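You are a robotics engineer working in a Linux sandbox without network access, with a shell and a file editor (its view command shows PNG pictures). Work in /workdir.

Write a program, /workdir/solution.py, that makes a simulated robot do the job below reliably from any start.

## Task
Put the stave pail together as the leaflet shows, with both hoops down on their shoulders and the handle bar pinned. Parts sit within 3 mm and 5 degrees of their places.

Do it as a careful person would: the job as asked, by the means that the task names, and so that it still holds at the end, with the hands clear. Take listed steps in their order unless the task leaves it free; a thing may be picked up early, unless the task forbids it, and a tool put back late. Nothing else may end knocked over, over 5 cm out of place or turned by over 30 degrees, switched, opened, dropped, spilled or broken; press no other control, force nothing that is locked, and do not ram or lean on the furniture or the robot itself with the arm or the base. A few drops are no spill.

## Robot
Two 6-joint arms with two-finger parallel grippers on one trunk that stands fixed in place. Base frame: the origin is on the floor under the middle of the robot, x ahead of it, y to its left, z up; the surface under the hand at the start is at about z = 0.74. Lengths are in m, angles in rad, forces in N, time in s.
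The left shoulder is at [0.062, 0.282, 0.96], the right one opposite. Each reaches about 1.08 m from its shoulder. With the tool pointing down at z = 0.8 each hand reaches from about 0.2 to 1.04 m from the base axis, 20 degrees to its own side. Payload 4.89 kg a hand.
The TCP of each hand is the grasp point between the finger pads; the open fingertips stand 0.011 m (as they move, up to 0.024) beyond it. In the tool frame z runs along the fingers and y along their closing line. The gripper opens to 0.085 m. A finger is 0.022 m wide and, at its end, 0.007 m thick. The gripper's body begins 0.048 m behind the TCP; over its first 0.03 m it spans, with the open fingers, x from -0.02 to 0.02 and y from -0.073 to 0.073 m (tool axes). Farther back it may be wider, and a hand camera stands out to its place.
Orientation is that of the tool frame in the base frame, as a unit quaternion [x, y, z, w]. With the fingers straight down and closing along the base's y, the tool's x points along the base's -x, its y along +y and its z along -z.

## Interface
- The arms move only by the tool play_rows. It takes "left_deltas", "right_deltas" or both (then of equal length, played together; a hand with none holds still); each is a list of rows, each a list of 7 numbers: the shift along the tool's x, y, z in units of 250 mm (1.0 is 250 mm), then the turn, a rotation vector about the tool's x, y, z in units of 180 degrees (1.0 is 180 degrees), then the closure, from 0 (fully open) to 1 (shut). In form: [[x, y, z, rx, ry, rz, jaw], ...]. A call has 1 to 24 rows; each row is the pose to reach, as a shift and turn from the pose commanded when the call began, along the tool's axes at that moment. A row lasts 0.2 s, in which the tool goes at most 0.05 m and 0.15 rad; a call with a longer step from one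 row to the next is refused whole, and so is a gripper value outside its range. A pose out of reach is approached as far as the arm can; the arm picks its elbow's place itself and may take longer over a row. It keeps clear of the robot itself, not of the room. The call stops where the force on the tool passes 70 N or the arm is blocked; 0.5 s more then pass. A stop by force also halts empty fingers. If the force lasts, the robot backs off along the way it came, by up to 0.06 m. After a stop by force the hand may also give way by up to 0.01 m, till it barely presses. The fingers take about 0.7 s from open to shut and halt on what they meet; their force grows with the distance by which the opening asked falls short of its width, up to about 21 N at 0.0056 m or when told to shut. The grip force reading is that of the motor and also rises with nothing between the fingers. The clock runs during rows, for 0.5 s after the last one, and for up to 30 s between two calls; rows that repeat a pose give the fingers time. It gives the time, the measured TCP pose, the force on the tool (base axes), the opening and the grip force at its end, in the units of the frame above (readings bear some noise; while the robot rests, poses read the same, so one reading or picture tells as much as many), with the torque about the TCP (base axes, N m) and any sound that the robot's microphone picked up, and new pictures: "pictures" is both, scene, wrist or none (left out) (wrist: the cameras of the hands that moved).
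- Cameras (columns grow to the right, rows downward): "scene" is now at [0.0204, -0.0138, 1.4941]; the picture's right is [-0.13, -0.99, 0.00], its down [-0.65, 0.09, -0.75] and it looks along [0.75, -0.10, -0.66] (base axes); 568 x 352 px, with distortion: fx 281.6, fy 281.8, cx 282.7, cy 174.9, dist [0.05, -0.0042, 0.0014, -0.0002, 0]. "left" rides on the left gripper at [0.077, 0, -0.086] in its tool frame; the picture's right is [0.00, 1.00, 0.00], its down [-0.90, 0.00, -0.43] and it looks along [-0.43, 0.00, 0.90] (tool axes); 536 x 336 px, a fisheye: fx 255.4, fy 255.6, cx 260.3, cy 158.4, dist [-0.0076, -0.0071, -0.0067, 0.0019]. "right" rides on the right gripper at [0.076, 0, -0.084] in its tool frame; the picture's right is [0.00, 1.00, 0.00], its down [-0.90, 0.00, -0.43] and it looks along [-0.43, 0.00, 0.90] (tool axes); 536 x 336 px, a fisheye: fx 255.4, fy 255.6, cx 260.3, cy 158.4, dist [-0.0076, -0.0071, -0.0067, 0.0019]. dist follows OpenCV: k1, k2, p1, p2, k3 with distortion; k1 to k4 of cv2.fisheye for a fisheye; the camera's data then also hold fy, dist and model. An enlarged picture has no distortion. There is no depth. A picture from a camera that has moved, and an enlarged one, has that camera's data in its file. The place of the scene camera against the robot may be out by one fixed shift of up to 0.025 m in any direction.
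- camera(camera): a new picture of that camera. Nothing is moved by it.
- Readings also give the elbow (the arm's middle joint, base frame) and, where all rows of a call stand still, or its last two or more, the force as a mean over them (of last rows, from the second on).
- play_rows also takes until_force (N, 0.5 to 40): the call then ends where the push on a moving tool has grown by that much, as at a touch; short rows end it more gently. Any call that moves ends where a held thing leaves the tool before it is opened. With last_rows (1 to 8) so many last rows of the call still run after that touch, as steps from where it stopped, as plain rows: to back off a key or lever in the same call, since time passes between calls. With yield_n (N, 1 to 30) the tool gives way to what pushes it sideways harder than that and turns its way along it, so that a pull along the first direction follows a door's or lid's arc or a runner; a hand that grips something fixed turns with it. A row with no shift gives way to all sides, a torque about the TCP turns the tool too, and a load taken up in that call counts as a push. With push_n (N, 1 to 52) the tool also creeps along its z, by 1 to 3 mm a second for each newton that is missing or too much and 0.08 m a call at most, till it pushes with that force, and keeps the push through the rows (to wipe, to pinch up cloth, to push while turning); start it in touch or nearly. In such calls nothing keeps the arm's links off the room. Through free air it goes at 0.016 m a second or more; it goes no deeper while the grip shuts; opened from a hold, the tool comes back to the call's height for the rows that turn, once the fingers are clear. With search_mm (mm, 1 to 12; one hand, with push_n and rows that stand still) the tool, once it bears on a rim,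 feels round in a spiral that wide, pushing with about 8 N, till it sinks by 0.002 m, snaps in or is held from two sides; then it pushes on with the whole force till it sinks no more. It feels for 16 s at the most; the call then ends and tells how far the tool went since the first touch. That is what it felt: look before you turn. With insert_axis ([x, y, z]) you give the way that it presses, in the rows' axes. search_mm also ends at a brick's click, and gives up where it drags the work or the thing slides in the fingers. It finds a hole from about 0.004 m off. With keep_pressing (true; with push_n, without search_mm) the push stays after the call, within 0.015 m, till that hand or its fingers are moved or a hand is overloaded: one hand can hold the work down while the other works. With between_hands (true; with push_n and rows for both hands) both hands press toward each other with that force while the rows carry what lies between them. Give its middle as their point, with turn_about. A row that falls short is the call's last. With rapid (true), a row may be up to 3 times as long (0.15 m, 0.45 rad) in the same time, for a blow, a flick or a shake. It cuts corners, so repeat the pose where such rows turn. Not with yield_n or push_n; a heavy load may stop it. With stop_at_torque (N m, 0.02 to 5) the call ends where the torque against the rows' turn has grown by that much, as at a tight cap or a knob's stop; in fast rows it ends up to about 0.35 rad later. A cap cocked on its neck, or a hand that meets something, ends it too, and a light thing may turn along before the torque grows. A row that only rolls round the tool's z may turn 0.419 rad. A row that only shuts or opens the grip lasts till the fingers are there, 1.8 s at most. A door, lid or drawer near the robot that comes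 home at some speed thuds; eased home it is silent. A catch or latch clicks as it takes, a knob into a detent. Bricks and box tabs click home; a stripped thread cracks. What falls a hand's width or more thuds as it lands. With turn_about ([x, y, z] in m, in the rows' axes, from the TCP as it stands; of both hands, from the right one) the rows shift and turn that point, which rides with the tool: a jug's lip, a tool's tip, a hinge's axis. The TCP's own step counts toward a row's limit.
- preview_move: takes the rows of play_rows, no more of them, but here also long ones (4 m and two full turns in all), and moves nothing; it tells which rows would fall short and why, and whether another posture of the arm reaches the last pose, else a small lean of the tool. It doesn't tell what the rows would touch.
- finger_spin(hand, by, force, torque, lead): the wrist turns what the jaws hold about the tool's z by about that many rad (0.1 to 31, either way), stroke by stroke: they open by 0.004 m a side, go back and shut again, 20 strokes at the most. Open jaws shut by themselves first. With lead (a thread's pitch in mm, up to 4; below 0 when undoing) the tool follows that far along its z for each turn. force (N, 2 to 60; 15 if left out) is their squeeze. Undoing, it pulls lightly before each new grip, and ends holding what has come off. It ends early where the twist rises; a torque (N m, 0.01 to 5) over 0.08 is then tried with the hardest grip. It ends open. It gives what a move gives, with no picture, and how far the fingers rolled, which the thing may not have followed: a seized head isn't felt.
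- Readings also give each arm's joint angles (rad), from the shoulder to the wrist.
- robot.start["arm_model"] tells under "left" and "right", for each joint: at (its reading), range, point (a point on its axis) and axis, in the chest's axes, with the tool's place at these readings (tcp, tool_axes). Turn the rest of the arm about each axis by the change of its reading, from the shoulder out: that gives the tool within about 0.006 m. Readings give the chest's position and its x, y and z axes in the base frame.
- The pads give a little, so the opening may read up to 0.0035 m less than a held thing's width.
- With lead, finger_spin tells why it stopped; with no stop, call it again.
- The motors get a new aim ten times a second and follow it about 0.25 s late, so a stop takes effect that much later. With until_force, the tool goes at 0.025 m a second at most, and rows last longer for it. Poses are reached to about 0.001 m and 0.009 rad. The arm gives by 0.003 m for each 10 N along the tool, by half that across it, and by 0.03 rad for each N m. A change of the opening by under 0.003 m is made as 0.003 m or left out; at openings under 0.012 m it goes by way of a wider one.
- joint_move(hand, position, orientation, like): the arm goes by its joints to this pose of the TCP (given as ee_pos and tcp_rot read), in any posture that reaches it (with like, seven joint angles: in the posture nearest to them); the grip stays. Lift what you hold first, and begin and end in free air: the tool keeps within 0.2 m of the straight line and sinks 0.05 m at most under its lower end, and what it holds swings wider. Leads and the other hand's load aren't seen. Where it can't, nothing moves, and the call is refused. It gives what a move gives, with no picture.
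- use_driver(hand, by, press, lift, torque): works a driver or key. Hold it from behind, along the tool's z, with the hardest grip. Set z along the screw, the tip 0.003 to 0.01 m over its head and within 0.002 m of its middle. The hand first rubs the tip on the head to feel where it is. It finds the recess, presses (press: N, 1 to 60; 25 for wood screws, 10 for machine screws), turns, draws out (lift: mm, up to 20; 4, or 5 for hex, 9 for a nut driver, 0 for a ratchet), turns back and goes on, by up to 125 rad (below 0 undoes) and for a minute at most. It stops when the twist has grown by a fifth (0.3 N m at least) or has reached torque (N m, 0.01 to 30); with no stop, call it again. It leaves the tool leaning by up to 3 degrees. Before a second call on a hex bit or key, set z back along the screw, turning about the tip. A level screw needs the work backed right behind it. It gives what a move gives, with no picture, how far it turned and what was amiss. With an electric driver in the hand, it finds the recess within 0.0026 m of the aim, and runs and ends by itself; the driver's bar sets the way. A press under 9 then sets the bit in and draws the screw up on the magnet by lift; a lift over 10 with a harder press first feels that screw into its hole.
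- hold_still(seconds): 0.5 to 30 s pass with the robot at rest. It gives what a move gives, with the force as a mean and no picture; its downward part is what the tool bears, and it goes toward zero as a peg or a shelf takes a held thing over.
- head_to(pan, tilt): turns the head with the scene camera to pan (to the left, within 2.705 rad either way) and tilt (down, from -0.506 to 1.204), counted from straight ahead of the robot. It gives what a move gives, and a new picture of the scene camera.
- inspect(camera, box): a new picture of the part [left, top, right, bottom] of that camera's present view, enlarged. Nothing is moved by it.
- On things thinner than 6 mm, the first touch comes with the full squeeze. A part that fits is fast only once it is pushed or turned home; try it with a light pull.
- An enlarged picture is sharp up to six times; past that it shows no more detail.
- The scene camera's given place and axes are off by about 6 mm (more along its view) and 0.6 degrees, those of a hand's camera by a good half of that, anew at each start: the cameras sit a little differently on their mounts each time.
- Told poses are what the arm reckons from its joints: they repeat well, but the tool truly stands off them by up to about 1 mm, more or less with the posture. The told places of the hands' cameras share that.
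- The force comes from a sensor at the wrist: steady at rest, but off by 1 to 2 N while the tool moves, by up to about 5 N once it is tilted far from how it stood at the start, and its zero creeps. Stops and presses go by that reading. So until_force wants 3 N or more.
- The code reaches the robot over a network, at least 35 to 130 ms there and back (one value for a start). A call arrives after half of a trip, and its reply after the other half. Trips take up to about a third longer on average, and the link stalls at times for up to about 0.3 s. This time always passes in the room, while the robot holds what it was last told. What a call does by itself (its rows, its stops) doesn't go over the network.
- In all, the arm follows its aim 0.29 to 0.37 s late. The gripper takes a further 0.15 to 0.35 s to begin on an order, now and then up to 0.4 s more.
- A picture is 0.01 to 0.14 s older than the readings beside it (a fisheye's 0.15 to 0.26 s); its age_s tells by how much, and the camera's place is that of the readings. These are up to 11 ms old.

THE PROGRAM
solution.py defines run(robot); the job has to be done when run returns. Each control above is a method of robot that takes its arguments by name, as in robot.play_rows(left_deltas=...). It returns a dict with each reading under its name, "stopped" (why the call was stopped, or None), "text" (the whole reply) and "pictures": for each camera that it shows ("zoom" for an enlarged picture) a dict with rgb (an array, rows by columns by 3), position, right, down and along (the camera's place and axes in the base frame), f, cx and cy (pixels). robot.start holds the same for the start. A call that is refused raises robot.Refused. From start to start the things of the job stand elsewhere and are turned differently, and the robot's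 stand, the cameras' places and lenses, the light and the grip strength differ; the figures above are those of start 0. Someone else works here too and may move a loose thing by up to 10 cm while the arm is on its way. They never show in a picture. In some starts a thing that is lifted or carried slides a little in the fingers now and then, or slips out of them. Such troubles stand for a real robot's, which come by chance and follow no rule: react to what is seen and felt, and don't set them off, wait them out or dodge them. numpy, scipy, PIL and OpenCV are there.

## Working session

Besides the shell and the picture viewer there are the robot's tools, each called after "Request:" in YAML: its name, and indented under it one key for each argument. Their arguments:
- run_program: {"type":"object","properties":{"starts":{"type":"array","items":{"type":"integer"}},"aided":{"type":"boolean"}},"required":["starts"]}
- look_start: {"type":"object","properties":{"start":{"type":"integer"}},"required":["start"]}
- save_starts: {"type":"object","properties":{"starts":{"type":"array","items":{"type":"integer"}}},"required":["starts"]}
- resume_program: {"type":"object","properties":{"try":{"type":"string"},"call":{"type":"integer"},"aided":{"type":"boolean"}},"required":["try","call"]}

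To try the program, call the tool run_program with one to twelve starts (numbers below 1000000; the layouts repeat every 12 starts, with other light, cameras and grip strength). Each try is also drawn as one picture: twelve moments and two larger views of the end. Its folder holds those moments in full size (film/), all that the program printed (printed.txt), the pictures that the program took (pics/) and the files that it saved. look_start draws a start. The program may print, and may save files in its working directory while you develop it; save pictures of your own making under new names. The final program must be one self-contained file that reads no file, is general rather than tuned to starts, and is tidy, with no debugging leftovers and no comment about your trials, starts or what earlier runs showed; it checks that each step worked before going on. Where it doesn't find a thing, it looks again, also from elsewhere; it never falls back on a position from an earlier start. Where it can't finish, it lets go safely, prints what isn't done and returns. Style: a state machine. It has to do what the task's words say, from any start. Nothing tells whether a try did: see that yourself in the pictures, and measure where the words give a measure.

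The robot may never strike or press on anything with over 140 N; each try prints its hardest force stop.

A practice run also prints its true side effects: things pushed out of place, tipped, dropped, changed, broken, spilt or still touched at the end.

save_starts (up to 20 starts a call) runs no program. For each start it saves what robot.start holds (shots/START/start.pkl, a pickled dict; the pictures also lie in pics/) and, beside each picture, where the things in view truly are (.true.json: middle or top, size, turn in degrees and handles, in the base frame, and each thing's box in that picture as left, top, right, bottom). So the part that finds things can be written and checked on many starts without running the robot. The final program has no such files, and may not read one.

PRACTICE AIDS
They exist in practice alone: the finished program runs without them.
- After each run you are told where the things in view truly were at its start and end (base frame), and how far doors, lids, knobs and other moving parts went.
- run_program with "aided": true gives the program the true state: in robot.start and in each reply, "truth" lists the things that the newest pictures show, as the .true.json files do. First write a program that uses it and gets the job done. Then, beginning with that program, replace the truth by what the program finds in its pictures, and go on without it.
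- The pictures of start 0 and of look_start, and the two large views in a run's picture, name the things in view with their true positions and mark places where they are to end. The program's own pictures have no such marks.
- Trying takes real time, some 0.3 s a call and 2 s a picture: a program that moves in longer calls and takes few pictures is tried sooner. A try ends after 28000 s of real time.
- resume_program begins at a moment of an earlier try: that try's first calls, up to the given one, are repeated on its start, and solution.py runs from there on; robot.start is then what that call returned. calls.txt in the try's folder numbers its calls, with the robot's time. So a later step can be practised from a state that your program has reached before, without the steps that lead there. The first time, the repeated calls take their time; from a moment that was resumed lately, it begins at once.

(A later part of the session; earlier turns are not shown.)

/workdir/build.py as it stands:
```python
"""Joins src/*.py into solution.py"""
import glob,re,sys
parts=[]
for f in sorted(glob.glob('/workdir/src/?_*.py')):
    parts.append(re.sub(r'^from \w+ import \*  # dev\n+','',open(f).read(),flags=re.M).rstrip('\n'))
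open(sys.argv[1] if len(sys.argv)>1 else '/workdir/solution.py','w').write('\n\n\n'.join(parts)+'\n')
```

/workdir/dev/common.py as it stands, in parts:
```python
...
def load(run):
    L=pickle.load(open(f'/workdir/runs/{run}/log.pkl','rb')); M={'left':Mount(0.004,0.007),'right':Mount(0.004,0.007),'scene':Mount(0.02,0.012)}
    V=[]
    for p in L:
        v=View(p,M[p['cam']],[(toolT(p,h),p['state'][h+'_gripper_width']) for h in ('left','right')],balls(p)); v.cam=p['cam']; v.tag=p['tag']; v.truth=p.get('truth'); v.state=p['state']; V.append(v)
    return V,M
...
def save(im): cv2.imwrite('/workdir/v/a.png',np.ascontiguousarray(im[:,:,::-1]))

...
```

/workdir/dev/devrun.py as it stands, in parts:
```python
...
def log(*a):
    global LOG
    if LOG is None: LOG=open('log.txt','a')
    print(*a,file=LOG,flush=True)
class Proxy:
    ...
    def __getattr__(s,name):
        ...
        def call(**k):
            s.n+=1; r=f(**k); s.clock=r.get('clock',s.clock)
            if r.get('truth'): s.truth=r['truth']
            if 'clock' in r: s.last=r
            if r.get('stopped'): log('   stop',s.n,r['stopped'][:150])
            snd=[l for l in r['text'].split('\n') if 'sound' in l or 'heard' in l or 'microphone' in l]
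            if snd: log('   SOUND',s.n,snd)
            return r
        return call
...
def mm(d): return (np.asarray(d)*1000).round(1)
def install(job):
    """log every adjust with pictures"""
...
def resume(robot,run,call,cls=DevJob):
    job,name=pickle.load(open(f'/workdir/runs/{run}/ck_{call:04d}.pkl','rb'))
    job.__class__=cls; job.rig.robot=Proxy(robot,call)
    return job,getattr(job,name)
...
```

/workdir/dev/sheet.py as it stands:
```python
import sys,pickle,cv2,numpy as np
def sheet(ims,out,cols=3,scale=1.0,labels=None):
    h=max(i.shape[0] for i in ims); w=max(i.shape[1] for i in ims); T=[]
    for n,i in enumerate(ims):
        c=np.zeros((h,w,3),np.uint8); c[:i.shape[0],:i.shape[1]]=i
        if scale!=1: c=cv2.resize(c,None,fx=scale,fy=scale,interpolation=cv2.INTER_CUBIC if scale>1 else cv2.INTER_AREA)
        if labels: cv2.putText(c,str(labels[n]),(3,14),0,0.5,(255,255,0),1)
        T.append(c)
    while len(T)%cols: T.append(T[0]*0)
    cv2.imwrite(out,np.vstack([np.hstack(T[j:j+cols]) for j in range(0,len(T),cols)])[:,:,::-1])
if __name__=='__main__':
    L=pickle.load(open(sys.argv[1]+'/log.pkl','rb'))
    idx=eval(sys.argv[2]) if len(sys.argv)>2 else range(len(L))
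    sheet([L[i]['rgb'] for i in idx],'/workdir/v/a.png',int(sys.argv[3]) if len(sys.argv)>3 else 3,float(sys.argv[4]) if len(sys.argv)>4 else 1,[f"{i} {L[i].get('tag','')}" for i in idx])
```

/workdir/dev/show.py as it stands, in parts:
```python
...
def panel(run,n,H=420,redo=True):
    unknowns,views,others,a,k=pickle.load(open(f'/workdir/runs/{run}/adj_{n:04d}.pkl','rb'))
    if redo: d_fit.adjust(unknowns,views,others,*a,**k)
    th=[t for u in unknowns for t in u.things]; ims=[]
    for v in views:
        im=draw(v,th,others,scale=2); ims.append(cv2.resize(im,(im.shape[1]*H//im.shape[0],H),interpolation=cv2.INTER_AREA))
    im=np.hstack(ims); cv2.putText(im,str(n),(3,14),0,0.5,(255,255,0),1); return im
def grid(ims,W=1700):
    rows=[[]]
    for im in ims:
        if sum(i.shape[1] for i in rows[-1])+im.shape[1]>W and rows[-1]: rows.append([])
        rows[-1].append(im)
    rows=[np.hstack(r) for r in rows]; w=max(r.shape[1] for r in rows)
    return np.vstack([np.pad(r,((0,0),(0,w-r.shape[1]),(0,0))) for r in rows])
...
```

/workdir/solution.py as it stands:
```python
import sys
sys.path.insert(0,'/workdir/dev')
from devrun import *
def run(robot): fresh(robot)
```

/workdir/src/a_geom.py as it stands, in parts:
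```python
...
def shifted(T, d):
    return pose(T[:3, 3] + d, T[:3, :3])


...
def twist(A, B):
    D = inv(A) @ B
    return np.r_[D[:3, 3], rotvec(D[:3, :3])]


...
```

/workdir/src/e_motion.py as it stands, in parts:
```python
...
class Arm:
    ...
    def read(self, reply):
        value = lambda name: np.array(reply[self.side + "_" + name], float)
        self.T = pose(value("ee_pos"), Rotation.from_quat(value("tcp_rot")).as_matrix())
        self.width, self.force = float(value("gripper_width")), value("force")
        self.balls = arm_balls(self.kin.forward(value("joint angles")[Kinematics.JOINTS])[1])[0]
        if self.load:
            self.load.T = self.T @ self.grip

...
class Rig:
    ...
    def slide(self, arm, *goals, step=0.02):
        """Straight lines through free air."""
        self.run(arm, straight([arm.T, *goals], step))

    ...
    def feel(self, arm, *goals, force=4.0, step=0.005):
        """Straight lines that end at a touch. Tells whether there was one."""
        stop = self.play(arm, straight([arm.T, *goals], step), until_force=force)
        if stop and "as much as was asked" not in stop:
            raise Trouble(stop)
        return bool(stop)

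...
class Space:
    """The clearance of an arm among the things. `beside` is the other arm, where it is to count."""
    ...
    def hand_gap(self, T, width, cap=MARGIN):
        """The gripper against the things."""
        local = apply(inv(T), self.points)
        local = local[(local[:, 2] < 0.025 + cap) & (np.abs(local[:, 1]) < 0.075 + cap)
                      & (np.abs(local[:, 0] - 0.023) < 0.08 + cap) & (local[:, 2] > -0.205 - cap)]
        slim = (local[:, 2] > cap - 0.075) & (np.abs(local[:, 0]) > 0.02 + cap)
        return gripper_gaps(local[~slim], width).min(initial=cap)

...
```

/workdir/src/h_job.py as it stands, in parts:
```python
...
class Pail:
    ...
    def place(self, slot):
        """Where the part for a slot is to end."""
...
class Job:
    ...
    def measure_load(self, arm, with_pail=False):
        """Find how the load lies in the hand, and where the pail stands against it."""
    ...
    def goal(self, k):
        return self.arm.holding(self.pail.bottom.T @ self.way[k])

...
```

```bash
cd /workdir; cat dev/t22.py; cat dev/show.py; cat dev/sm; cat dev/lg; python build.py; python -c "import ast;ast.parse(open('solution.py').read())"; wc solution.py
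```

```text
from show import *
from top import top
import h_job
ims=[]
for run,n in (('027_start17',475),('027_start20',744)):
    job,name=pickle.load(open(f'/workdir/runs/{run}/ck_{n:04d}.pkl','rb')); pin=job.world.of_kind('pin')[0]
    print(run,name,pin.T.round(3),pin.skin[:,2].min().round(4),len(pin.misses),job.clearings)
    sp=Space(job.world,[pin]); print('covered',covered(sp,pin),'near',sp.near(pin.skin,0.1).min(),[len(pick_options(job.world,a,pin,GRASPS['pin'])) for a in job.rig.arms], 'clutter',cKDTree(job.world.clutter).query(pin.middle))
    ims.append(top(job.world,pin.middle,0.2,420))
im=panel('027_start20',410,840); ims.append(cv2.resize(im[:,840:840+1360],None,fx=0.9,fy=0.9)[:420,:900])
save(grid(ims,1800))
"""show.py RUN call[,call..] [height]: redo logged adjusts and draw them"""
import sys; sys.path.insert(0,'/workdir/dev')
from devrun import *
from common import draw,save
def panel(run,n,H=420,redo=True):
    unknowns,views,others,a,k=pickle.load(open(f'/workdir/runs/{run}/adj_{n:04d}.pkl','rb'))
    if redo: d_fit.adjust(unknowns,views,others,*a,**k)
    th=[t for u in unknowns for t in u.things]; ims=[]
    for v in views:
        im=draw(v,th,others,scale=2); ims.append(cv2.resize(im,(im.shape[1]*H//im.shape[0],H),interpolation=cv2.INTER_AREA))
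    im=np.hstack(ims); cv2.putText(im,str(n),(3,14),0,0.5,(255,255,0),1); return im
def grid(ims,W=1700):
    rows=[[]]
    for im in ims:
        if sum(i.shape[1] for i in rows[-1])+im.shape[1]>W and rows[-1]: rows.append([])
        rows[-1].append(im)
    rows=[np.hstack(r) for r in rows]; w=max(r.shape[1] for r in rows)
    return np.vstack([np.pad(r,((0,0),(0,w-r.shape[1]),(0,0))) for r in rows])
if __name__=='__main__':
    H=int(sys.argv[3]) if len(sys.argv)>3 else 420
    save(grid([panel(sys.argv[1],int(n),H) for n in sys.argv[2].split(',')]))
#!/bin/bash
# sm RUN: short summary of each try
for d in /workdir/runs/$1*/; do echo "== $(basename $d) $(grep -c '^\[' $d/log.txt) states; last: $(grep '^\[\|^END' $d/log.txt | tail -1 | cut -c1-60)"; grep '^!!\|Error\|SOUND\|OFF' $d/log.txt | cut -c1-${3:-190} | head -${2:-12}; done
#!/bin/bash
# lg RUN [lines]
cut -c1-${3:-200} /workdir/runs/$1*/log.txt | grep -v "^ *File\|^    " | sed 's/the force on the tool changed by as much.*/touch/' | tail -${2:-30}
  2607  15109 121729 solution.py
```

View /workdir/v/a.png

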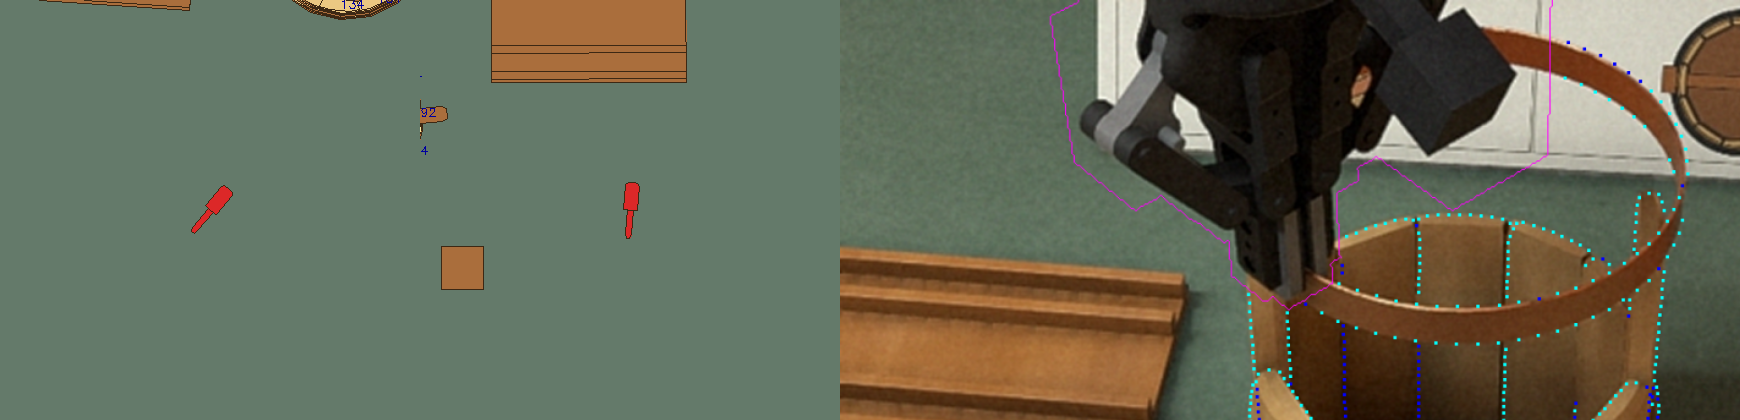

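```bash
cd /workdir; grep -n "" runs/027_start20/log.txt | sed -n '/\[394\]/,/\[560\]/p' | cut -c1-230 | sed 's/the force on the tool changed by as much.*/touch/' | head -90; sed -n '408,416p' runs/027_start20/calls.txt | cut -c1-400
```

```text
161:[394] t=542 cpu=74 choose 
162:[394] t=542 cpu=76 pick right narrow [ 0.587 -0.307  0.747] final=True cost=0.8 along=[-0.  0. -1.] closing=[0. 1. 0.] z=30 open=22 park=False
163:   adj 399 3 views narrow [ 1.3  1.9 -0.6  9.4  5.7  0. ] s=0.73 v=289
164:   adj 406 3 views narrow [ 0.1  0.2 -0.1  2.7  3.2 -0.7] s=0.71 v=222
165:[406] t=560 cpu=77 carry 
166:   adj 410 3 views narrow [-0.3 -0.1  1.3 10.7 21.5  0. ] s=0.66 v=263 | bottom [ 0.3  0.8 -0.   0.  -0.   1.7] s=0.58 v=218
167:[410] t=565 cpu=78 lay_hoop 
168:   stop 412 stopped in row 8 (right hand): touch
169:!! TROUBLE [412] lay_hoop: the hoop meets the long staves [40.0, 3.1]
170:[412] t=569 cpu=78 recover 
171:[416] t=572 cpu=78 park 
172:   stop 420 stopped in row 7 (right hand): touch
173:[422] t=585 cpu=79 survey 
174:   found {'bottom': [0.73], 'wide': [0.52], 'narrow': [0.56], 'short': [0.62, 0.27, 0.66, 0.81, 0.51, 0.47, 0.43, 0.44, 0.56, 0.47], 'long': [0.74, 0.84], 'bar': [0.74], 'pin': [0.81], 'rack': [0.73, 0.65], 'block': [0.82], 'l
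175:[486] t=702 cpu=110 clear_site 
176:[486] t=702 cpu=110 choose 
177:[486] t=702 cpu=112 pick right narrow [ 0.589 -0.386  0.747] final=True cost=0.8 along=[-0.  0. -1.] closing=[0.26 0.97 0.  ] z=30 open=22 park=False
178:   adj 490 2 views narrow [ 1.7  1.2 -1.8  2.6  4.7  0. ] s=0.77 v=225
179:   adj 496 2 views narrow [-0.   0.1 -0.7 -2.9 -2.8 -0.4] s=0.83 v=184
180:[496] t=716 cpu=112 carry 
181:   adj 501 3 views narrow [ 0.2 -0.1  0.3  1.5  1.6  0.3] s=0.64 v=271 | bottom [ 0.2 -0.2 -0.   0.  -0.  -3. ] s=0.61 v=216
182:[501] t=723 cpu=113 lay_hoop 
183:   adj 506 3 views narrow [-0.5  0.   0.  -2.6  2.8 -0.9] s=0.64 v=238 | bottom [-0.1  0.7 -0.  -0.   0.  -0.9] s=0.60 v=182
184:[509] t=736 cpu=114 inspect 
185:   adj 512 3 views bottom [-0.3 -0.3  0.   0.   0.   2.7] s=0.48 v=212
186:   adj 512 3 views long [-0.1 -0.2  0.  -1.3  1.5 -1. ] s=0.67 v=195 | long [-0.1 -0.3 -0.  -1.3  0.1 -3.6] s=0.45 v=129 | short [-0.1 -0.1 -0.  -3.8 -0.8  2.1] s=0.52 v=43
187:   stray {0: 1.6, 6: 0.8, 7: 0.5, 8: 0.4, 9: 1.0, 10: 0.2, 11: 0.9, 1: 1.1, 2: 0.6, 3: 0.6, 4: 0.1, 5: 0.8} min score (0.33, 54, '8') {'wide': 0.68, 'narrow': 0.62}
188:   truth [('pail', [0.674, 0.075, 0.754], 0), ('long', [0.679, 0.004, 0.843], 0), ('long', [0.668, 0.147, 0.843], 0), ('wide', [0.675, 0.075, 0.808], 0), ('narr', [0.674, 0.075, 0.85], 0)]
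189:[512] t=736 cpu=115 choose 
190:[512] t=736 cpu=116 pick left bar [0.538 0.171 0.747] final=True cost=2.0 along=[ 0.5   0.   -0.87] closing=[0. 1. 0.] z=21 open=50 park=False
191:   adj 517 3 views bar [-0.3  2.5 -0.7  1.6 -2.9 -0.9] s=0.72 v=276
192:   adj 524 3 views bar [-0.7  0.1  1.7  5.6 -0.5 -0.3] s=0.84 v=170
193:[524] t=755 cpu=117 carry 
194:   adj 529 3 views bar [-0.4 -0.   0.2 -3.1  0.1 -1.4] s=0.72 v=191 | bottom [ 0.8 -0.5 -0.   0.   0.  -1.9] s=0.72 v=120
195:[529] t=765 cpu=118 thread_bar 
196:   adj 533 3 views bottom [ 0.2  0.3 -0.  -0.   0.   9.3] s=0.53 v=140
197:   adj 533 3 views long [-0.4  0.1 -0.1 -0.3  2.7 -1.7] s=0.74 v=179 | long [ 0.  -0.  -0.1  0.6  0.3 -2.4] s=0.66 v=63 | short [-0.  -0.  -0.1  1.9 -0.7 -0.5] s=0.31 v=34
198:   adj 541 3 views bar [ 1.9 -0.2 -1.2  5.2  2.6 -3.5] s=0.78 v=242 | long [ 0.2  0.1 -0.2  1.6  0.2  1.7] s=0.65 v=118 | bottom [ 0.2  0.1 -0.   0.  -0.   2.9] s=0.41 v=184
199:[548] t=796 cpu=119 inspect 
200:   adj 551 3 views bottom [ 0.  -0.4 -0.  -0.   0.  -0.4] s=0.50 v=180
201:   adj 551 3 views long [ 0.2 -0.1 -0.  -0.4  1.7 -6.4] s=0.74 v=181 | long [-0.  -0.1 -0.1 -1.1 -2.3 -5.5] s=0.63 v=95 | short [ 0.   0.  -0.  -1.4  0.1 -0.4] s=0.19 v=18
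202:   stray {0: 1.2, 6: 0.6, 7: 1.0, 8: 1.8, 9: 0.7, 10: 0.4, 11: 0.3, 1: 0.7, 2: 0.6, 3: 0.8, 4: 0.8, 5: 0.6} min score (0.38, 68, '4') {'wide': 0.7, 'narrow': 0.64, 'bar': 0.61}
203:   OFF [('bar', [0.675, 0.073, 0.909], 0, 6)]
204:   truth [('pail', [0.674, 0.075, 0.754], 0), ('long', [0.679, 0.003, 0.843], 0), ('long', [0.67, 0.147, 0.843], 0), ('wide', [0.675, 0.076, 0.808], 0), ('narr', [0.675, 0.075, 0.85], 0), ('hand', [0.675, 0.073, 0.909], 0)]
205:[551] t=796 cpu=121 choose 
206:[551] t=796 cpu=122 pick right pin [ 0.526 -0.139  0.747] final=True cost=1.0 along=[-0.91 -0.   -0.42] closing=[-0. -1. -0.] z=50 open=34 park=False
207:   adj 556 3 views pin [ 0.1  1.7  0.7 -3.2  0.7 -8.5] s=0.92 v=195
208:   adj 563 3 views pin [ 0.2  0.1  0.1 -0.6 13.7 -1.5] s=0.87 v=91
209:[563] t=814 cpu=122 carry 
210:   adj 567 3 views pin [-0.3 -0.2  0.3  4.4  7.1  0.4] s=0.85 v=123 | bottom [-0.3 -0.1 -0.  -0.   0.  -1.7] s=0.73 v=126
211:[567] t=820 cpu=123 set_pin slot pin
212:   adj 571 3 views pin [ 0.1 -0.1  0.1  4.6  5.6 -2.7] s=0.84 v=132 | bottom [-0.  -0.1 -0.  -0.   0.  -1.1] s=0.72 v=126
213:   stop 572 stopped in row 4 (right hand): touch
214:!! TROUBLE [572] set_pin: the pin stops short [38.7, 13.5]
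215:   OFF [('bar', [0.675, 0.073, 0.91], 1, 6)]
216:[572] t=824 cpu=124 recover 
217:[576] t=826 cpu=124 park 
218:   stop 580 stopped in row 7 (right hand): touch
219:[582] t=840 cpu=124 survey 
220:   found {'bottom': [0.78], 'wide': [0.59], 'narrow': [0.63], 'short': [0.45, 0.21, 0.72, 0.59, 0.46, 0.69, 0.24, 0.64, 0.64, 0.47], 'long': [0.66, 0.7], 'bar': [0.65], 'pin': [0.84], 'rack': [0.76, 0.67], 'block': [0.81], 'le
221:   OFF [('bar', [0.675, 0.073, 0.909], 0, 6)]
222:[647] t=958 cpu=156 clear_site 
223:[647] t=958 cpu=156 choose 
224:[647] t=958 cpu=157 pick right pin [ 0.589 -0.205  0.747] final=True cost=1.1 along=[-0.71 -0.   -0.71] closing=[-0. -1. -0.] z=55 open=34 park=False
225:   adj 652 3 views pin [ 0.5  0.8  0.9 -0.4 -2.1 -4.4] s=0.89 v=210
226:   adj 659 3 views pin [  0.2   0.    0.6   9.  -25.  -11.8] s=0.85 v=148
227:[659] t=972 cpu=157 carry 
228:   adj 664 3 views pin [-0.3 -0.2  0.5  6.1  3.4  1.1] s=0.84 v=131 | bottom [ 0.3  0.1 -0.  -0.   0.  -3.1] s=0.76 v=126
229:[664] t=979 cpu=158 set_pin slot pin
230:   adj 668 3 views pin [-0.6 -0.2  0.5  3.4  2.9  3.1] s=0.84 v=122 | bottom [ 0.2  0.1 -0.  -0.   0.   0.3] s=0.78 v=126
231:   stop 669 stopped in row 4 (right hand): touch
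232:!! TROUBLE [669] set_pin: the pin stops short [85.3, 13.5]
233:   OFF [('bar', [0.675, 0.073, 0.91], 1, 6)]
234:[669] t=983 cpu=159 recover 
235:[673] t=985 cpu=159 park 
236:   stop 677 stopped in row 7 (right hand): touch
237:[679] t=999 cpu=159 survey 
238:   found {'bottom': [0.77], 'wide': [0.57], 'narrow': [0.62], 'short': [0.46, 0.17, 0.71, 0.55, 0.46, 0.68, 0.18, 0.64, 0.64, 0.48], 'long': [0.61, 0.66], 'bar': [0.64], 'pin': [0.84], 'rack': [0.76, 0.66], 'block': [0.81], 'l
239:   OFF [('bar', [0.675, 0.073, 0.909], 0, 6)]
240:[744] t=1118 cpu=192 clear_site 
241:[744] t=1118 cpu=192 choose 
242:!! TROUBLE [744] choose: no pin can be reached [85.3, 85.3]
243:   OFF [('bar', [0.675, 0.073, 0.909], 0, 6)]
244:[744] t=1118 cpu=197 recover 
245:[744] t=1118 cpu=197 survey 
246:   found {'bottom': [0.77], 'wide': [0.59], 'narrow': [0.58], 'short': [0.44, 0.19, 0.71, 0.53, 0.47, 0.69, 0.2, 0.64, 0.65, 0.47], 'long': [0.61, 0.66], 'bar': [0.64], 'pin': [0.83], 'rack': [0.77, 0.66], 'block': [0.81], 'le
247:   OFF [('bar', [0.675, 0.073, 0.909], 0, 6)]
248:[809] t=1242 cpu=229 clear_site 
249:[809] t=1242 cpu=229 choose 
250:[809] t=1242 cpu=229 pick right pin [ 0.589 -0.205  0.747] final=True cost=1.4 along=[-0.88 -0.23 -0.42] closing=[ 0.26 -0.97 -0.  ] z=50 open=34 park=False
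408 564.7 s inspect
409 564.8 s inspect
410 564.9 s inspect
411 566.8 s play_rows
412 569.0 s play_rows
413 571.8 s play_rows
414 571.8 s inspect
415 571.9 s inspect
416 572.0 s inspect
```

```bash
cd /workdir; grep -n "" runs/027_start22/log.txt | sed -n '/\[9[0-9]\]/,/\[19[0-9]\]/p' | cut -c1-230 | sed 's/the force on the tool changed by as much.*/touch/' | head -40; cat dev/common.py | head -80
```

```text
import sys,pickle,json,time; sys.path.insert(0,'/workdir/src'); sys.path.insert(0,'/workdir/dev')
from d_fit import *
from sheet import sheet
np.set_printoptions(precision=4,suppress=True,linewidth=160)
def toolT(p,h): return pose(p['state'][h+'_ee_pos'], Rotation.from_quat(p['state'][h+'_tcp_rot']).as_matrix())
_s=pickle.load(open('/workdir/shots/0/start.pkl','rb'))
KIN={h:Kinematics(_s['arm_model'][h],pose([0,0,0.96])) for h in('left','right')}
def balls(p): return [b for h in KIN for b in zip(arm_balls(KIN[h].forward(np.array(p['state'][h+'_joint angles'])[Kinematics.JOINTS])[1])[0],BALL_RADII)]
def load(run):
    L=pickle.load(open(f'/workdir/runs/{run}/log.pkl','rb')); M={'left':Mount(0.004,0.007),'right':Mount(0.004,0.007),'scene':Mount(0.02,0.012)}
    V=[]
    for p in L:
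        v=View(p,M[p['cam']],[(toolT(p,h),p['state'][h+'_gripper_width']) for h in ('left','right')],balls(p)); v.cam=p['cam']; v.tag=p['tag']; v.truth=p.get('truth'); v.state=p['state']; V.append(v)
    return V,M
def truth(i):
    seen={}
    for c in ['scene','left','right']:
        for t in json.load(open(f'/workdir/shots/{i}/pics/000_{c}.true.json'))['things']: seen[(t['name'],tuple(t['centre']))]=t
    return list(seen.values())
def ortho(v,z,xr=(1.3,0.2),yr=(0.9,-0.9),s=0.002):
    x=np.arange(xr[0],xr[1],-s); y=np.arange(yr[0],yr[1],-s)
    P=np.stack(np.broadcast_arrays(x[:,None],y[None,:],z),-1)
    return sample(v.rgb,v.project(P))
def save(im): cv2.imwrite('/workdir/v/a.png',np.ascontiguousarray(im[:,:,::-1]))

def draw(v,things,others=(),scale=1,col=None,img=None):
    im=cv2.resize(v.rgb if img is None else img,None,fx=scale,fy=scale,interpolation=cv2.INTER_CUBIC)
    m=cv2.resize(unmasked(v),im.shape[1::-1],interpolation=cv2.INTER_NEAREST); im[cv2.Canny(m,50,100)>0]=(255,0,255)
    for t in things:
        for o in outlines(t,[v],list(things)+list(others)):
            s=o.support(); px=o.locate()[1]
            for p,q in zip(px,s):
                c=col or ((0,255,255) if q>0.5 else (0,0,255))
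                x,y=((p+0.5)*scale-0.5).round().astype(int)
                im[y:y+1+2*(scale>1),x:x+1+2*(scale>1)]=c
    return im
KIND={'pail bottom':'bottom','short stave':'short','long stave':'long','wide hoop':'wide','narrow hoop':'narrow','handle bar':'bar'}
def from_truth(t):
    k=KIND[t['name']]; R=rot(EZ*math.radians(t['yaw']+(180 if 'stave' in t['name'] else 0)))
    return Thing(k,pose(np.array(t['centre'])-R@SHAPES[k].middle,R))
```

```bash
cd /workdir/dev; export OMP_NUM_THREADS=1; python - <<'E'
from show import *
save(grid([panel('027_start20',n,400) for n in (406,410,412+4)if os.path.exists(f'/workdir/runs/027_start20/adj_{n:04d}.pkl')],1900))
E
grep -n "TROUBLE" -B12 ../runs/027_start22/log.txt | cut -c1-200 | sed 's/the force on the tool changed by as much.*/touch/' | head -30
```

```text
14-   stray {6: 0.7} min score (0.79, 351, '6') {}
15-[88] t=143 cpu=38 choose 
16-[88] t=143 cpu=39 pick right long [ 0.892 -0.195  0.754] final=False cost=6.2 along=[ 0.    0.97 -0.26] closing=[-1. -0. -0.] z=106 open=58 park=False
17-   adj 93 3 views long [-0.5 -0.2  0.2 -8.2  1.8 -1.1] s=0.87 v=384
18-   adj 100 3 views long [ 0.  -0.   0.2 -1.8  1.8 -0.9] s=0.90 v=216
19-[100] t=161 cpu=40 hand_over 
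20-   adj 105 3 views long [ 0.1  0.  -0.2 -4.  -5.2 -0.9] s=0.86 v=218
21-   adj 114 3 views long [ -2.9  -0.3   3.6  -3.4  12.2 -16.1] s=0.80 v=298
22-[114] t=184 cpu=42 carry 
23-   adj 118 3 views long [-0.5 -0.  -0.6 -2.6 -1.5  4.7] s=0.79 v=279 | bottom [-0.4 -1.2 -0.  -0.   0.   2.9] s=0.78 v=576
24-[118] t=189 cpu=42 set_stave slot 0
25-   stop 120 stopped in row 6 (left hand): touch
26:!! TROUBLE [120] set_stave: the stave stops short of the groove's floor [10.5, 50.8]
```

View /workdir/v/a.png

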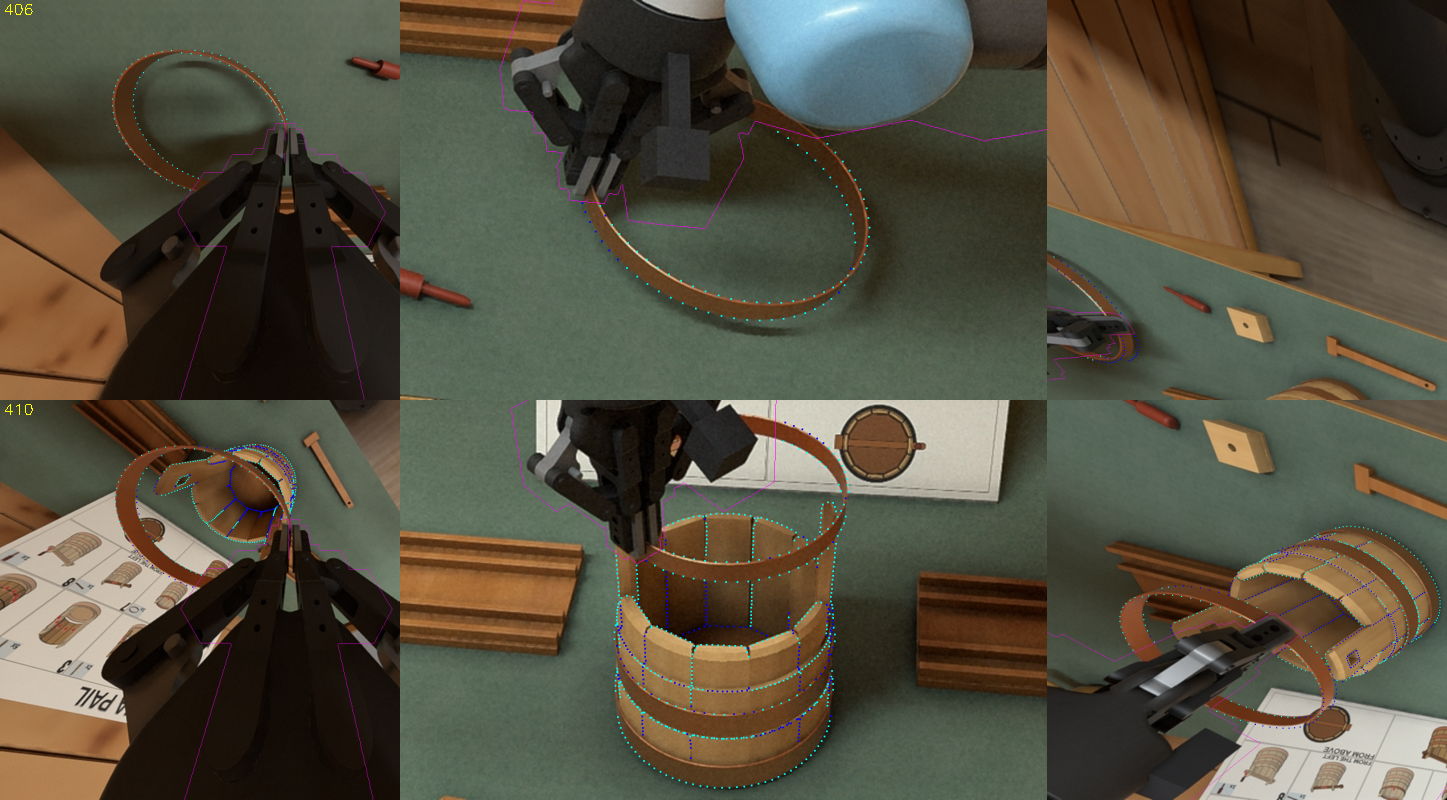

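```bash
cd /workdir; python - <<'E'
s=open('dev/devrun.py').read()
s=s.replace("""            if r.get('stopped'): log('   stop',s.n,r['stopped'][:150])
""","""            if r.get('stopped'):
                h='left' if 'left_deltas' in k else 'right'
                log('   stop',s.n,r['stopped'][:150].replace('the force on the tool changed by as much as was asked','touch')[:90],h[0],np.round(r[h+'_force'],1),np.round(r[h+'_ee_pos'],4))
""")
open('dev/devrun.py','w').write(s)
E
cat > solution.py <<'E'
import sys; sys.path.insert(0,'/workdir/dev')
from devrun import *
def run(robot):
    job,state=resume(robot,'027_start20',410); install(job)
    arm=job.arm; rig=job.rig; B=job.pail.bottom
    rig.slide(arm, job.goal(0), step=0.01)
    log('f0',arm.force, mm(twist(B.T,arm.load.T)))
    t=rig.feel(arm, job.goal(1))
    log('touch',t,arm.force, mm(twist(B.T,arm.load.T)))
    job.measure_load(arm,True)
    log('after',mm(twist(B.T,arm.load.T)), 'hand gap', Space(job.world,[arm.load]).hand_gap(arm.T,arm.width))
    for k in range(8):
        rig.slide(arm, shifted(arm.T,-0.002*EZ)); log(k,arm.force,mm(twist(B.T,arm.load.T)))
        if np.linalg.norm(arm.force)>12: break
    job.measure_load(arm,True)
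    log(rig.robot.truth)
E
```

```text
(no output)
```

Request:
resume_program:
  try: "027_start20"
  call: 410
  aided: true

```text
start 20: the program ran to its end; ended at 581 s after 16 calls; force stops 0; side effects: pail stave is still touched; pail stave is still touched; pail hoop high is still touched; picture: runs/028_start20/film.png
truly, at the start (base frame, m): pail bottom middle [0.674, 0.075, 0.754], turned -87.0 degrees; short stave middle [0.78, -0.002, 0.748], turned 5.0 degrees; short stave middle [0.85, 0.005, 0.8], turned -142.0 degrees; short stave middle [0.768, -0.117, 0.809], turned 27.0 degrees; long stave middle [0.89, -0.144, 0.829], turned 15.0 degrees; short stave middle [0.927, -0.23, 0.8], turned -105.0 degrees; short stave middle [0.652, -0.084, 0.8], turned -107.0 degrees; short stave middle [0.87, 0.18, 0.8], turned -74.0 degrees; short stave middle [0.814, 0.092, 0.8], turned -11.0 degrees; short stave middle [0.887, 0.309, 0.8], turned -83.0 degrees; long stave middle [0.775, 0.509, 0.746], turned 114.0 degrees; short stave middle [0.844, 0.462, 0.8], turned 49.0 degrees; short stave middle [0.636, 0.23, 0.8], turned 150.0 degrees; wide hoop middle [0.59, 0.41, 0.752], turned -145.0 degrees; narrow hoop middle [0.586, -0.306, 0.747], turned -30.0 degrees; handle bar middle [0.538, 0.171, 0.747], turned 84.0 degrees
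truly, at the end (base frame, m): pail bottom middle [0.674, 0.075, 0.754], turned -87.0 degrees; short stave middle [0.615, 0.035, 0.814], turned -56.0 degrees; short stave middle [0.633, 0.135, 0.814], turned -145.0 degrees; short stave middle [0.714, 0.016, 0.814], turned 33.0 degrees; long stave middle [0.679, 0.004, 0.843], turned 3.0 degrees; short stave middle [0.602, 0.07, 0.814], turned -86.0 degrees; short stave middle [0.609, 0.107, 0.814], turned -115.0 degrees; short stave middle [0.642, 0.011, 0.814], turned -27.0 degrees; short stave middle [0.738, 0.043, 0.814], turned 63.0 degrees; short stave middle [0.745, 0.08, 0.814], turned 93.0 degrees; long stave middle [0.668, 0.147, 0.843], turned -176.0 degrees; short stave middle [0.734, 0.115, 0.814], turned 124.0 degrees; short stave middle [0.706, 0.14, 0.814], turned 154.0 degrees; wide hoop middle [0.675, 0.075, 0.808], turned 157.0 degrees; narrow hoop middle [0.674, 0.076, 0.876], turned 20.0 degrees; handle bar middle [0.538, 0.171, 0.747], turned 84.0 degrees
```

```bash
cd /workdir; cut -c1-260 runs/028_start20/log.txt; cd dev; OMP_NUM_THREADS=1 python - <<'E'
from show import *
ns=sorted(int(f[-8:-4]) for f in glob.glob('/workdir/runs/028_start20/adj_*.pkl'))
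save(grid([panel('028_start20',n,480) for n in ns],1900))
E
```

```text
f0 [ 0.   0.  -0.7] [ -0.1  -0.6 203.9   5.1  -5.8 789.7]
touch False [ 0.2  0.3 -1.1] [  1.1   0.4 137.5  -1.   -3.6 789.7]
   adj 415 3 views narrow [-0.3 -0.1 -0.2  5.7 -8.7 -0.3] s=0.61 v=218 | bottom [ 0.2  0.1 -0.  -0.   0.   0.5] s=0.56 v=208
after [  1.1   0.1 137.9  -2.5  -9.8 788.3] hand gap 0.008899704247597631
0 [-0.3  0.1 -1.4] [  1.1   0.1 136.8  -0.4  -9.9 788.3]
1 [ 0.2 -0.3 -1.1] [  1.1   0.3 134.2  -0.4  -9.9 788.3]
2 [ 0.  -0.1 -1.1] [  1.2   0.2 132.1  -0.4  -9.9 788.3]
3 [ 0.  -0.1 -1.2] [  0.9   0.3 130.5  -0.4  -9.9 788.3]
4 [-0.2  0.2  0.2] [  1.    0.1 128.6  -0.4  -9.9 788.3]
5 [-0.6 -0.1  3.2] [  1.    0.3 128.6  -2.5 -11.9 788.4]
6 [-1.7 -0.6  7.4] [  1.1   0.5 128.6  -2.6 -13.9 788.4]
7 [-0.5 -0.6 10.3] [  1.    0.6 128.8  -4.7 -15.9 788.4]
   adj 426 3 views narrow [-0.4  0.1 -0.1  0.7  0.8 -0.8] s=0.64 v=184 | bottom [ 0.1 -0.2 -0.   0.  -0.   1.1] s=0.58 v=208
[{'name': 'pail bottom', 'centre': [0.674, 0.075, 0.754], 'size': [0.168, 0.168, 0.028], 'yaw': -87.0, 'tilt': 0, 'foot_top_z': [0.74, 0.768]}, {'name': 'short stave', 'centre': [0.615, 0.035, 0.814], 'size': [0.041, 0.016, 0.12], 'yaw': -56.0, 'tilt': 0, 'foo
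```

```bash
cd /workdir; cat > solution.py <<'E'
import sys; sys.path.insert(0,'/workdir/dev')
from devrun import *
def run(robot):
    job,state=resume(robot,'027_start22',118); install(job)
    arm=job.arm; rig=job.rig; B=job.pail.bottom; P=lambda: mm(twist(job.pail.place(job.slot),arm.load.T))
    log('way',[mm(twist(job.pail.place(job.slot),B.T@w)) for w in job.way], 'tool in stave',inv(arm.grip).round(3))
    log('start',P())
    rig.slide(arm, job.goal(0), step=0.01)
    log('f0',arm.force, P())
    t=rig.feel(arm, job.goal(1), shifted(job.goal(2), -2 * MM * EZ), force=6)
    log('touch',t,arm.force, P())
    job.measure_load(arm,True)
    log('after',P())
    log([t for t in rig.robot.truth if t['name'] in('long stave','pail bottom')])
E
```

```text
(no output)
```

Request:
resume_program:
  try: "027_start22"
  call: 118
  aided: true

```text
start 22: the program ran to its end; ended at 192 s after 5 calls; force stops 0; side effects: pail stave is still touched; picture: runs/029_start22/film.png
truly, at the start (base frame, m): pail bottom middle [0.689, 0.017, 0.754], turned -92.0 degrees; short stave middle [0.515, -0.171, 0.8], turned 173.0 degrees; short stave middle [0.846, -0.074, 0.8], turned 134.0 degrees; short stave middle [0.626, -0.144, 0.8], turned -139.0 degrees; long stave middle [0.891, -0.195, 0.755], turned -139.0 degrees; short stave middle [0.878, -0.003, 0.8], turned -44.0 degrees; short stave middle [0.831, -0.351, 0.8], turned -1.0 degrees; short stave middle [0.908, 0.351, 0.8], turned 24.0 degrees; short stave middle [0.858, 0.421, 0.8], turned 76.0 degrees; short stave middle [0.883, 0.294, 0.8], turned -20.0 degrees; long stave middle [0.874, 0.073, 0.829], turned 54.0 degrees; short stave middle [0.875, 0.186, 0.8], turned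 -102.0 degrees; short stave middle [0.813, 0.122, 0.8], turned 8.0 degrees; wide hoop middle [0.579, 0.304, 0.752], turned -4.0 degrees; narrow hoop middle [0.578, -0.296, 0.747], turned 176.0 degrees; handle bar middle [0.527, 0.04, 0.747], turned -112.0 degrees
truly, at the end (base frame, m): pail bottom middle [0.689, 0.017, 0.754], turned -92.0 degrees; short stave middle [0.515, -0.171, 0.8], turned 173.0 degrees; short stave middle [0.846, -0.074, 0.8], turned 134.0 degrees; short stave middle [0.626, -0.144, 0.8], turned -139.0 degrees; long stave middle [0.699, 0.089, 0.857], turned 178.0 degrees; short stave middle [0.878, -0.003, 0.8], turned -44.0 degrees; short stave middle [0.831, -0.351, 0.8], turned -1.0 degrees; short stave middle [0.908, 0.351, 0.8], turned 24.0 degrees; short stave middle [0.858, 0.421, 0.8], turned 76.0 degrees; short stave middle [0.883, 0.294, 0.8], turned -20.0 degrees; long stave middle [0.687, -0.055, 0.843], turned -2.0 degrees; short stave middle [0.875, 0.186, 0.8], turned -102.0 degrees; short stave middle [0.813, 0.122, 0.8], turned 8.0 degrees; wide hoop middle [0.579, 0.304, 0.752], turned -4.0 degrees; narrow hoop middle [0.578, -0.296, 0.747], turned 176.0 degrees; handle bar middle [0.527, 0.04, 0.747], turned -112.0 degrees
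```

```bash
cd /workdir; cut -c1-700 runs/029_start22/log.txt; cd dev; OMP_NUM_THREADS=1 python - <<'E'
from show import *
ns=sorted(int(f[-8:-4]) for f in glob.glob('/workdir/runs/029_start22/adj_*.pkl'))
save(grid([panel('027_start22',118,480)]+[panel('029_start22',n,480) for n in ns],1900))
E
```

```text
way [array([ 0., -0., 31., -0., -0.,  0.]), array([ 0., -0., 19., -0., -0.,  0.]), array([ 0., -0.,  0., -0., -0.,  0.])] tool in stave [[-0.999 -0.004 -0.047  0.   ]
 [-0.004  1.    -0.002  0.005]
 [ 0.047 -0.002 -0.999  0.167]
 [ 0.     0.     0.     1.   ]]
start [ 11.7  -0.   30.7   4.1 -54.8  -8.5]
f0 [ 0.2  0.7 -0.6] [ 0.1 -0.1 31.3 -0.7 -0.9 -0.5]
   stop 120 stopped in row 7 (left hand): touch; the commanded pose now lies on the row's line, as far l [0.6 0.4 0.9] [0.6932 0.0868 0.9366]
touch True [0.6 0.4 0.9] [ 0.2 -0.1 15.4 -0.7 -0.9 -0.5]
   adj 123 3 views long [-0.9  0.1  0.  -1.1  1.2  2.4] s=0.78 v=267 | bottom [ 0.1 -0.1 -0.  -0.   0.   1.1] s=0.79 v=566
after [ 11.8   0.6  14.2   3.1 -48.7  -8.7]
[{'name': 'pail bottom', 'centre': [0.689, 0.017, 0.754], 'size': [0.168, 0.168, 0.028], 'yaw': -92.0, 'tilt': 0, 'foot_top_z': [0.74, 0.768]}, {'name': 'long stave', 'centre': [0.699, 0.089, 0.857], 'size': [0.041, 0.016, 0.178], 'yaw': 178.0, 'tilt': 3, 'foot_top_z': [0.767, 0.947]}, {'name': 'long stave', 'centre': [0.687, -0.055, 0.843], 'size': [0.041, 0.016, 0.178], 'yaw': -2.0, 'tilt': 0, 'foot_top_z': [0.754, 0.932]}]
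```

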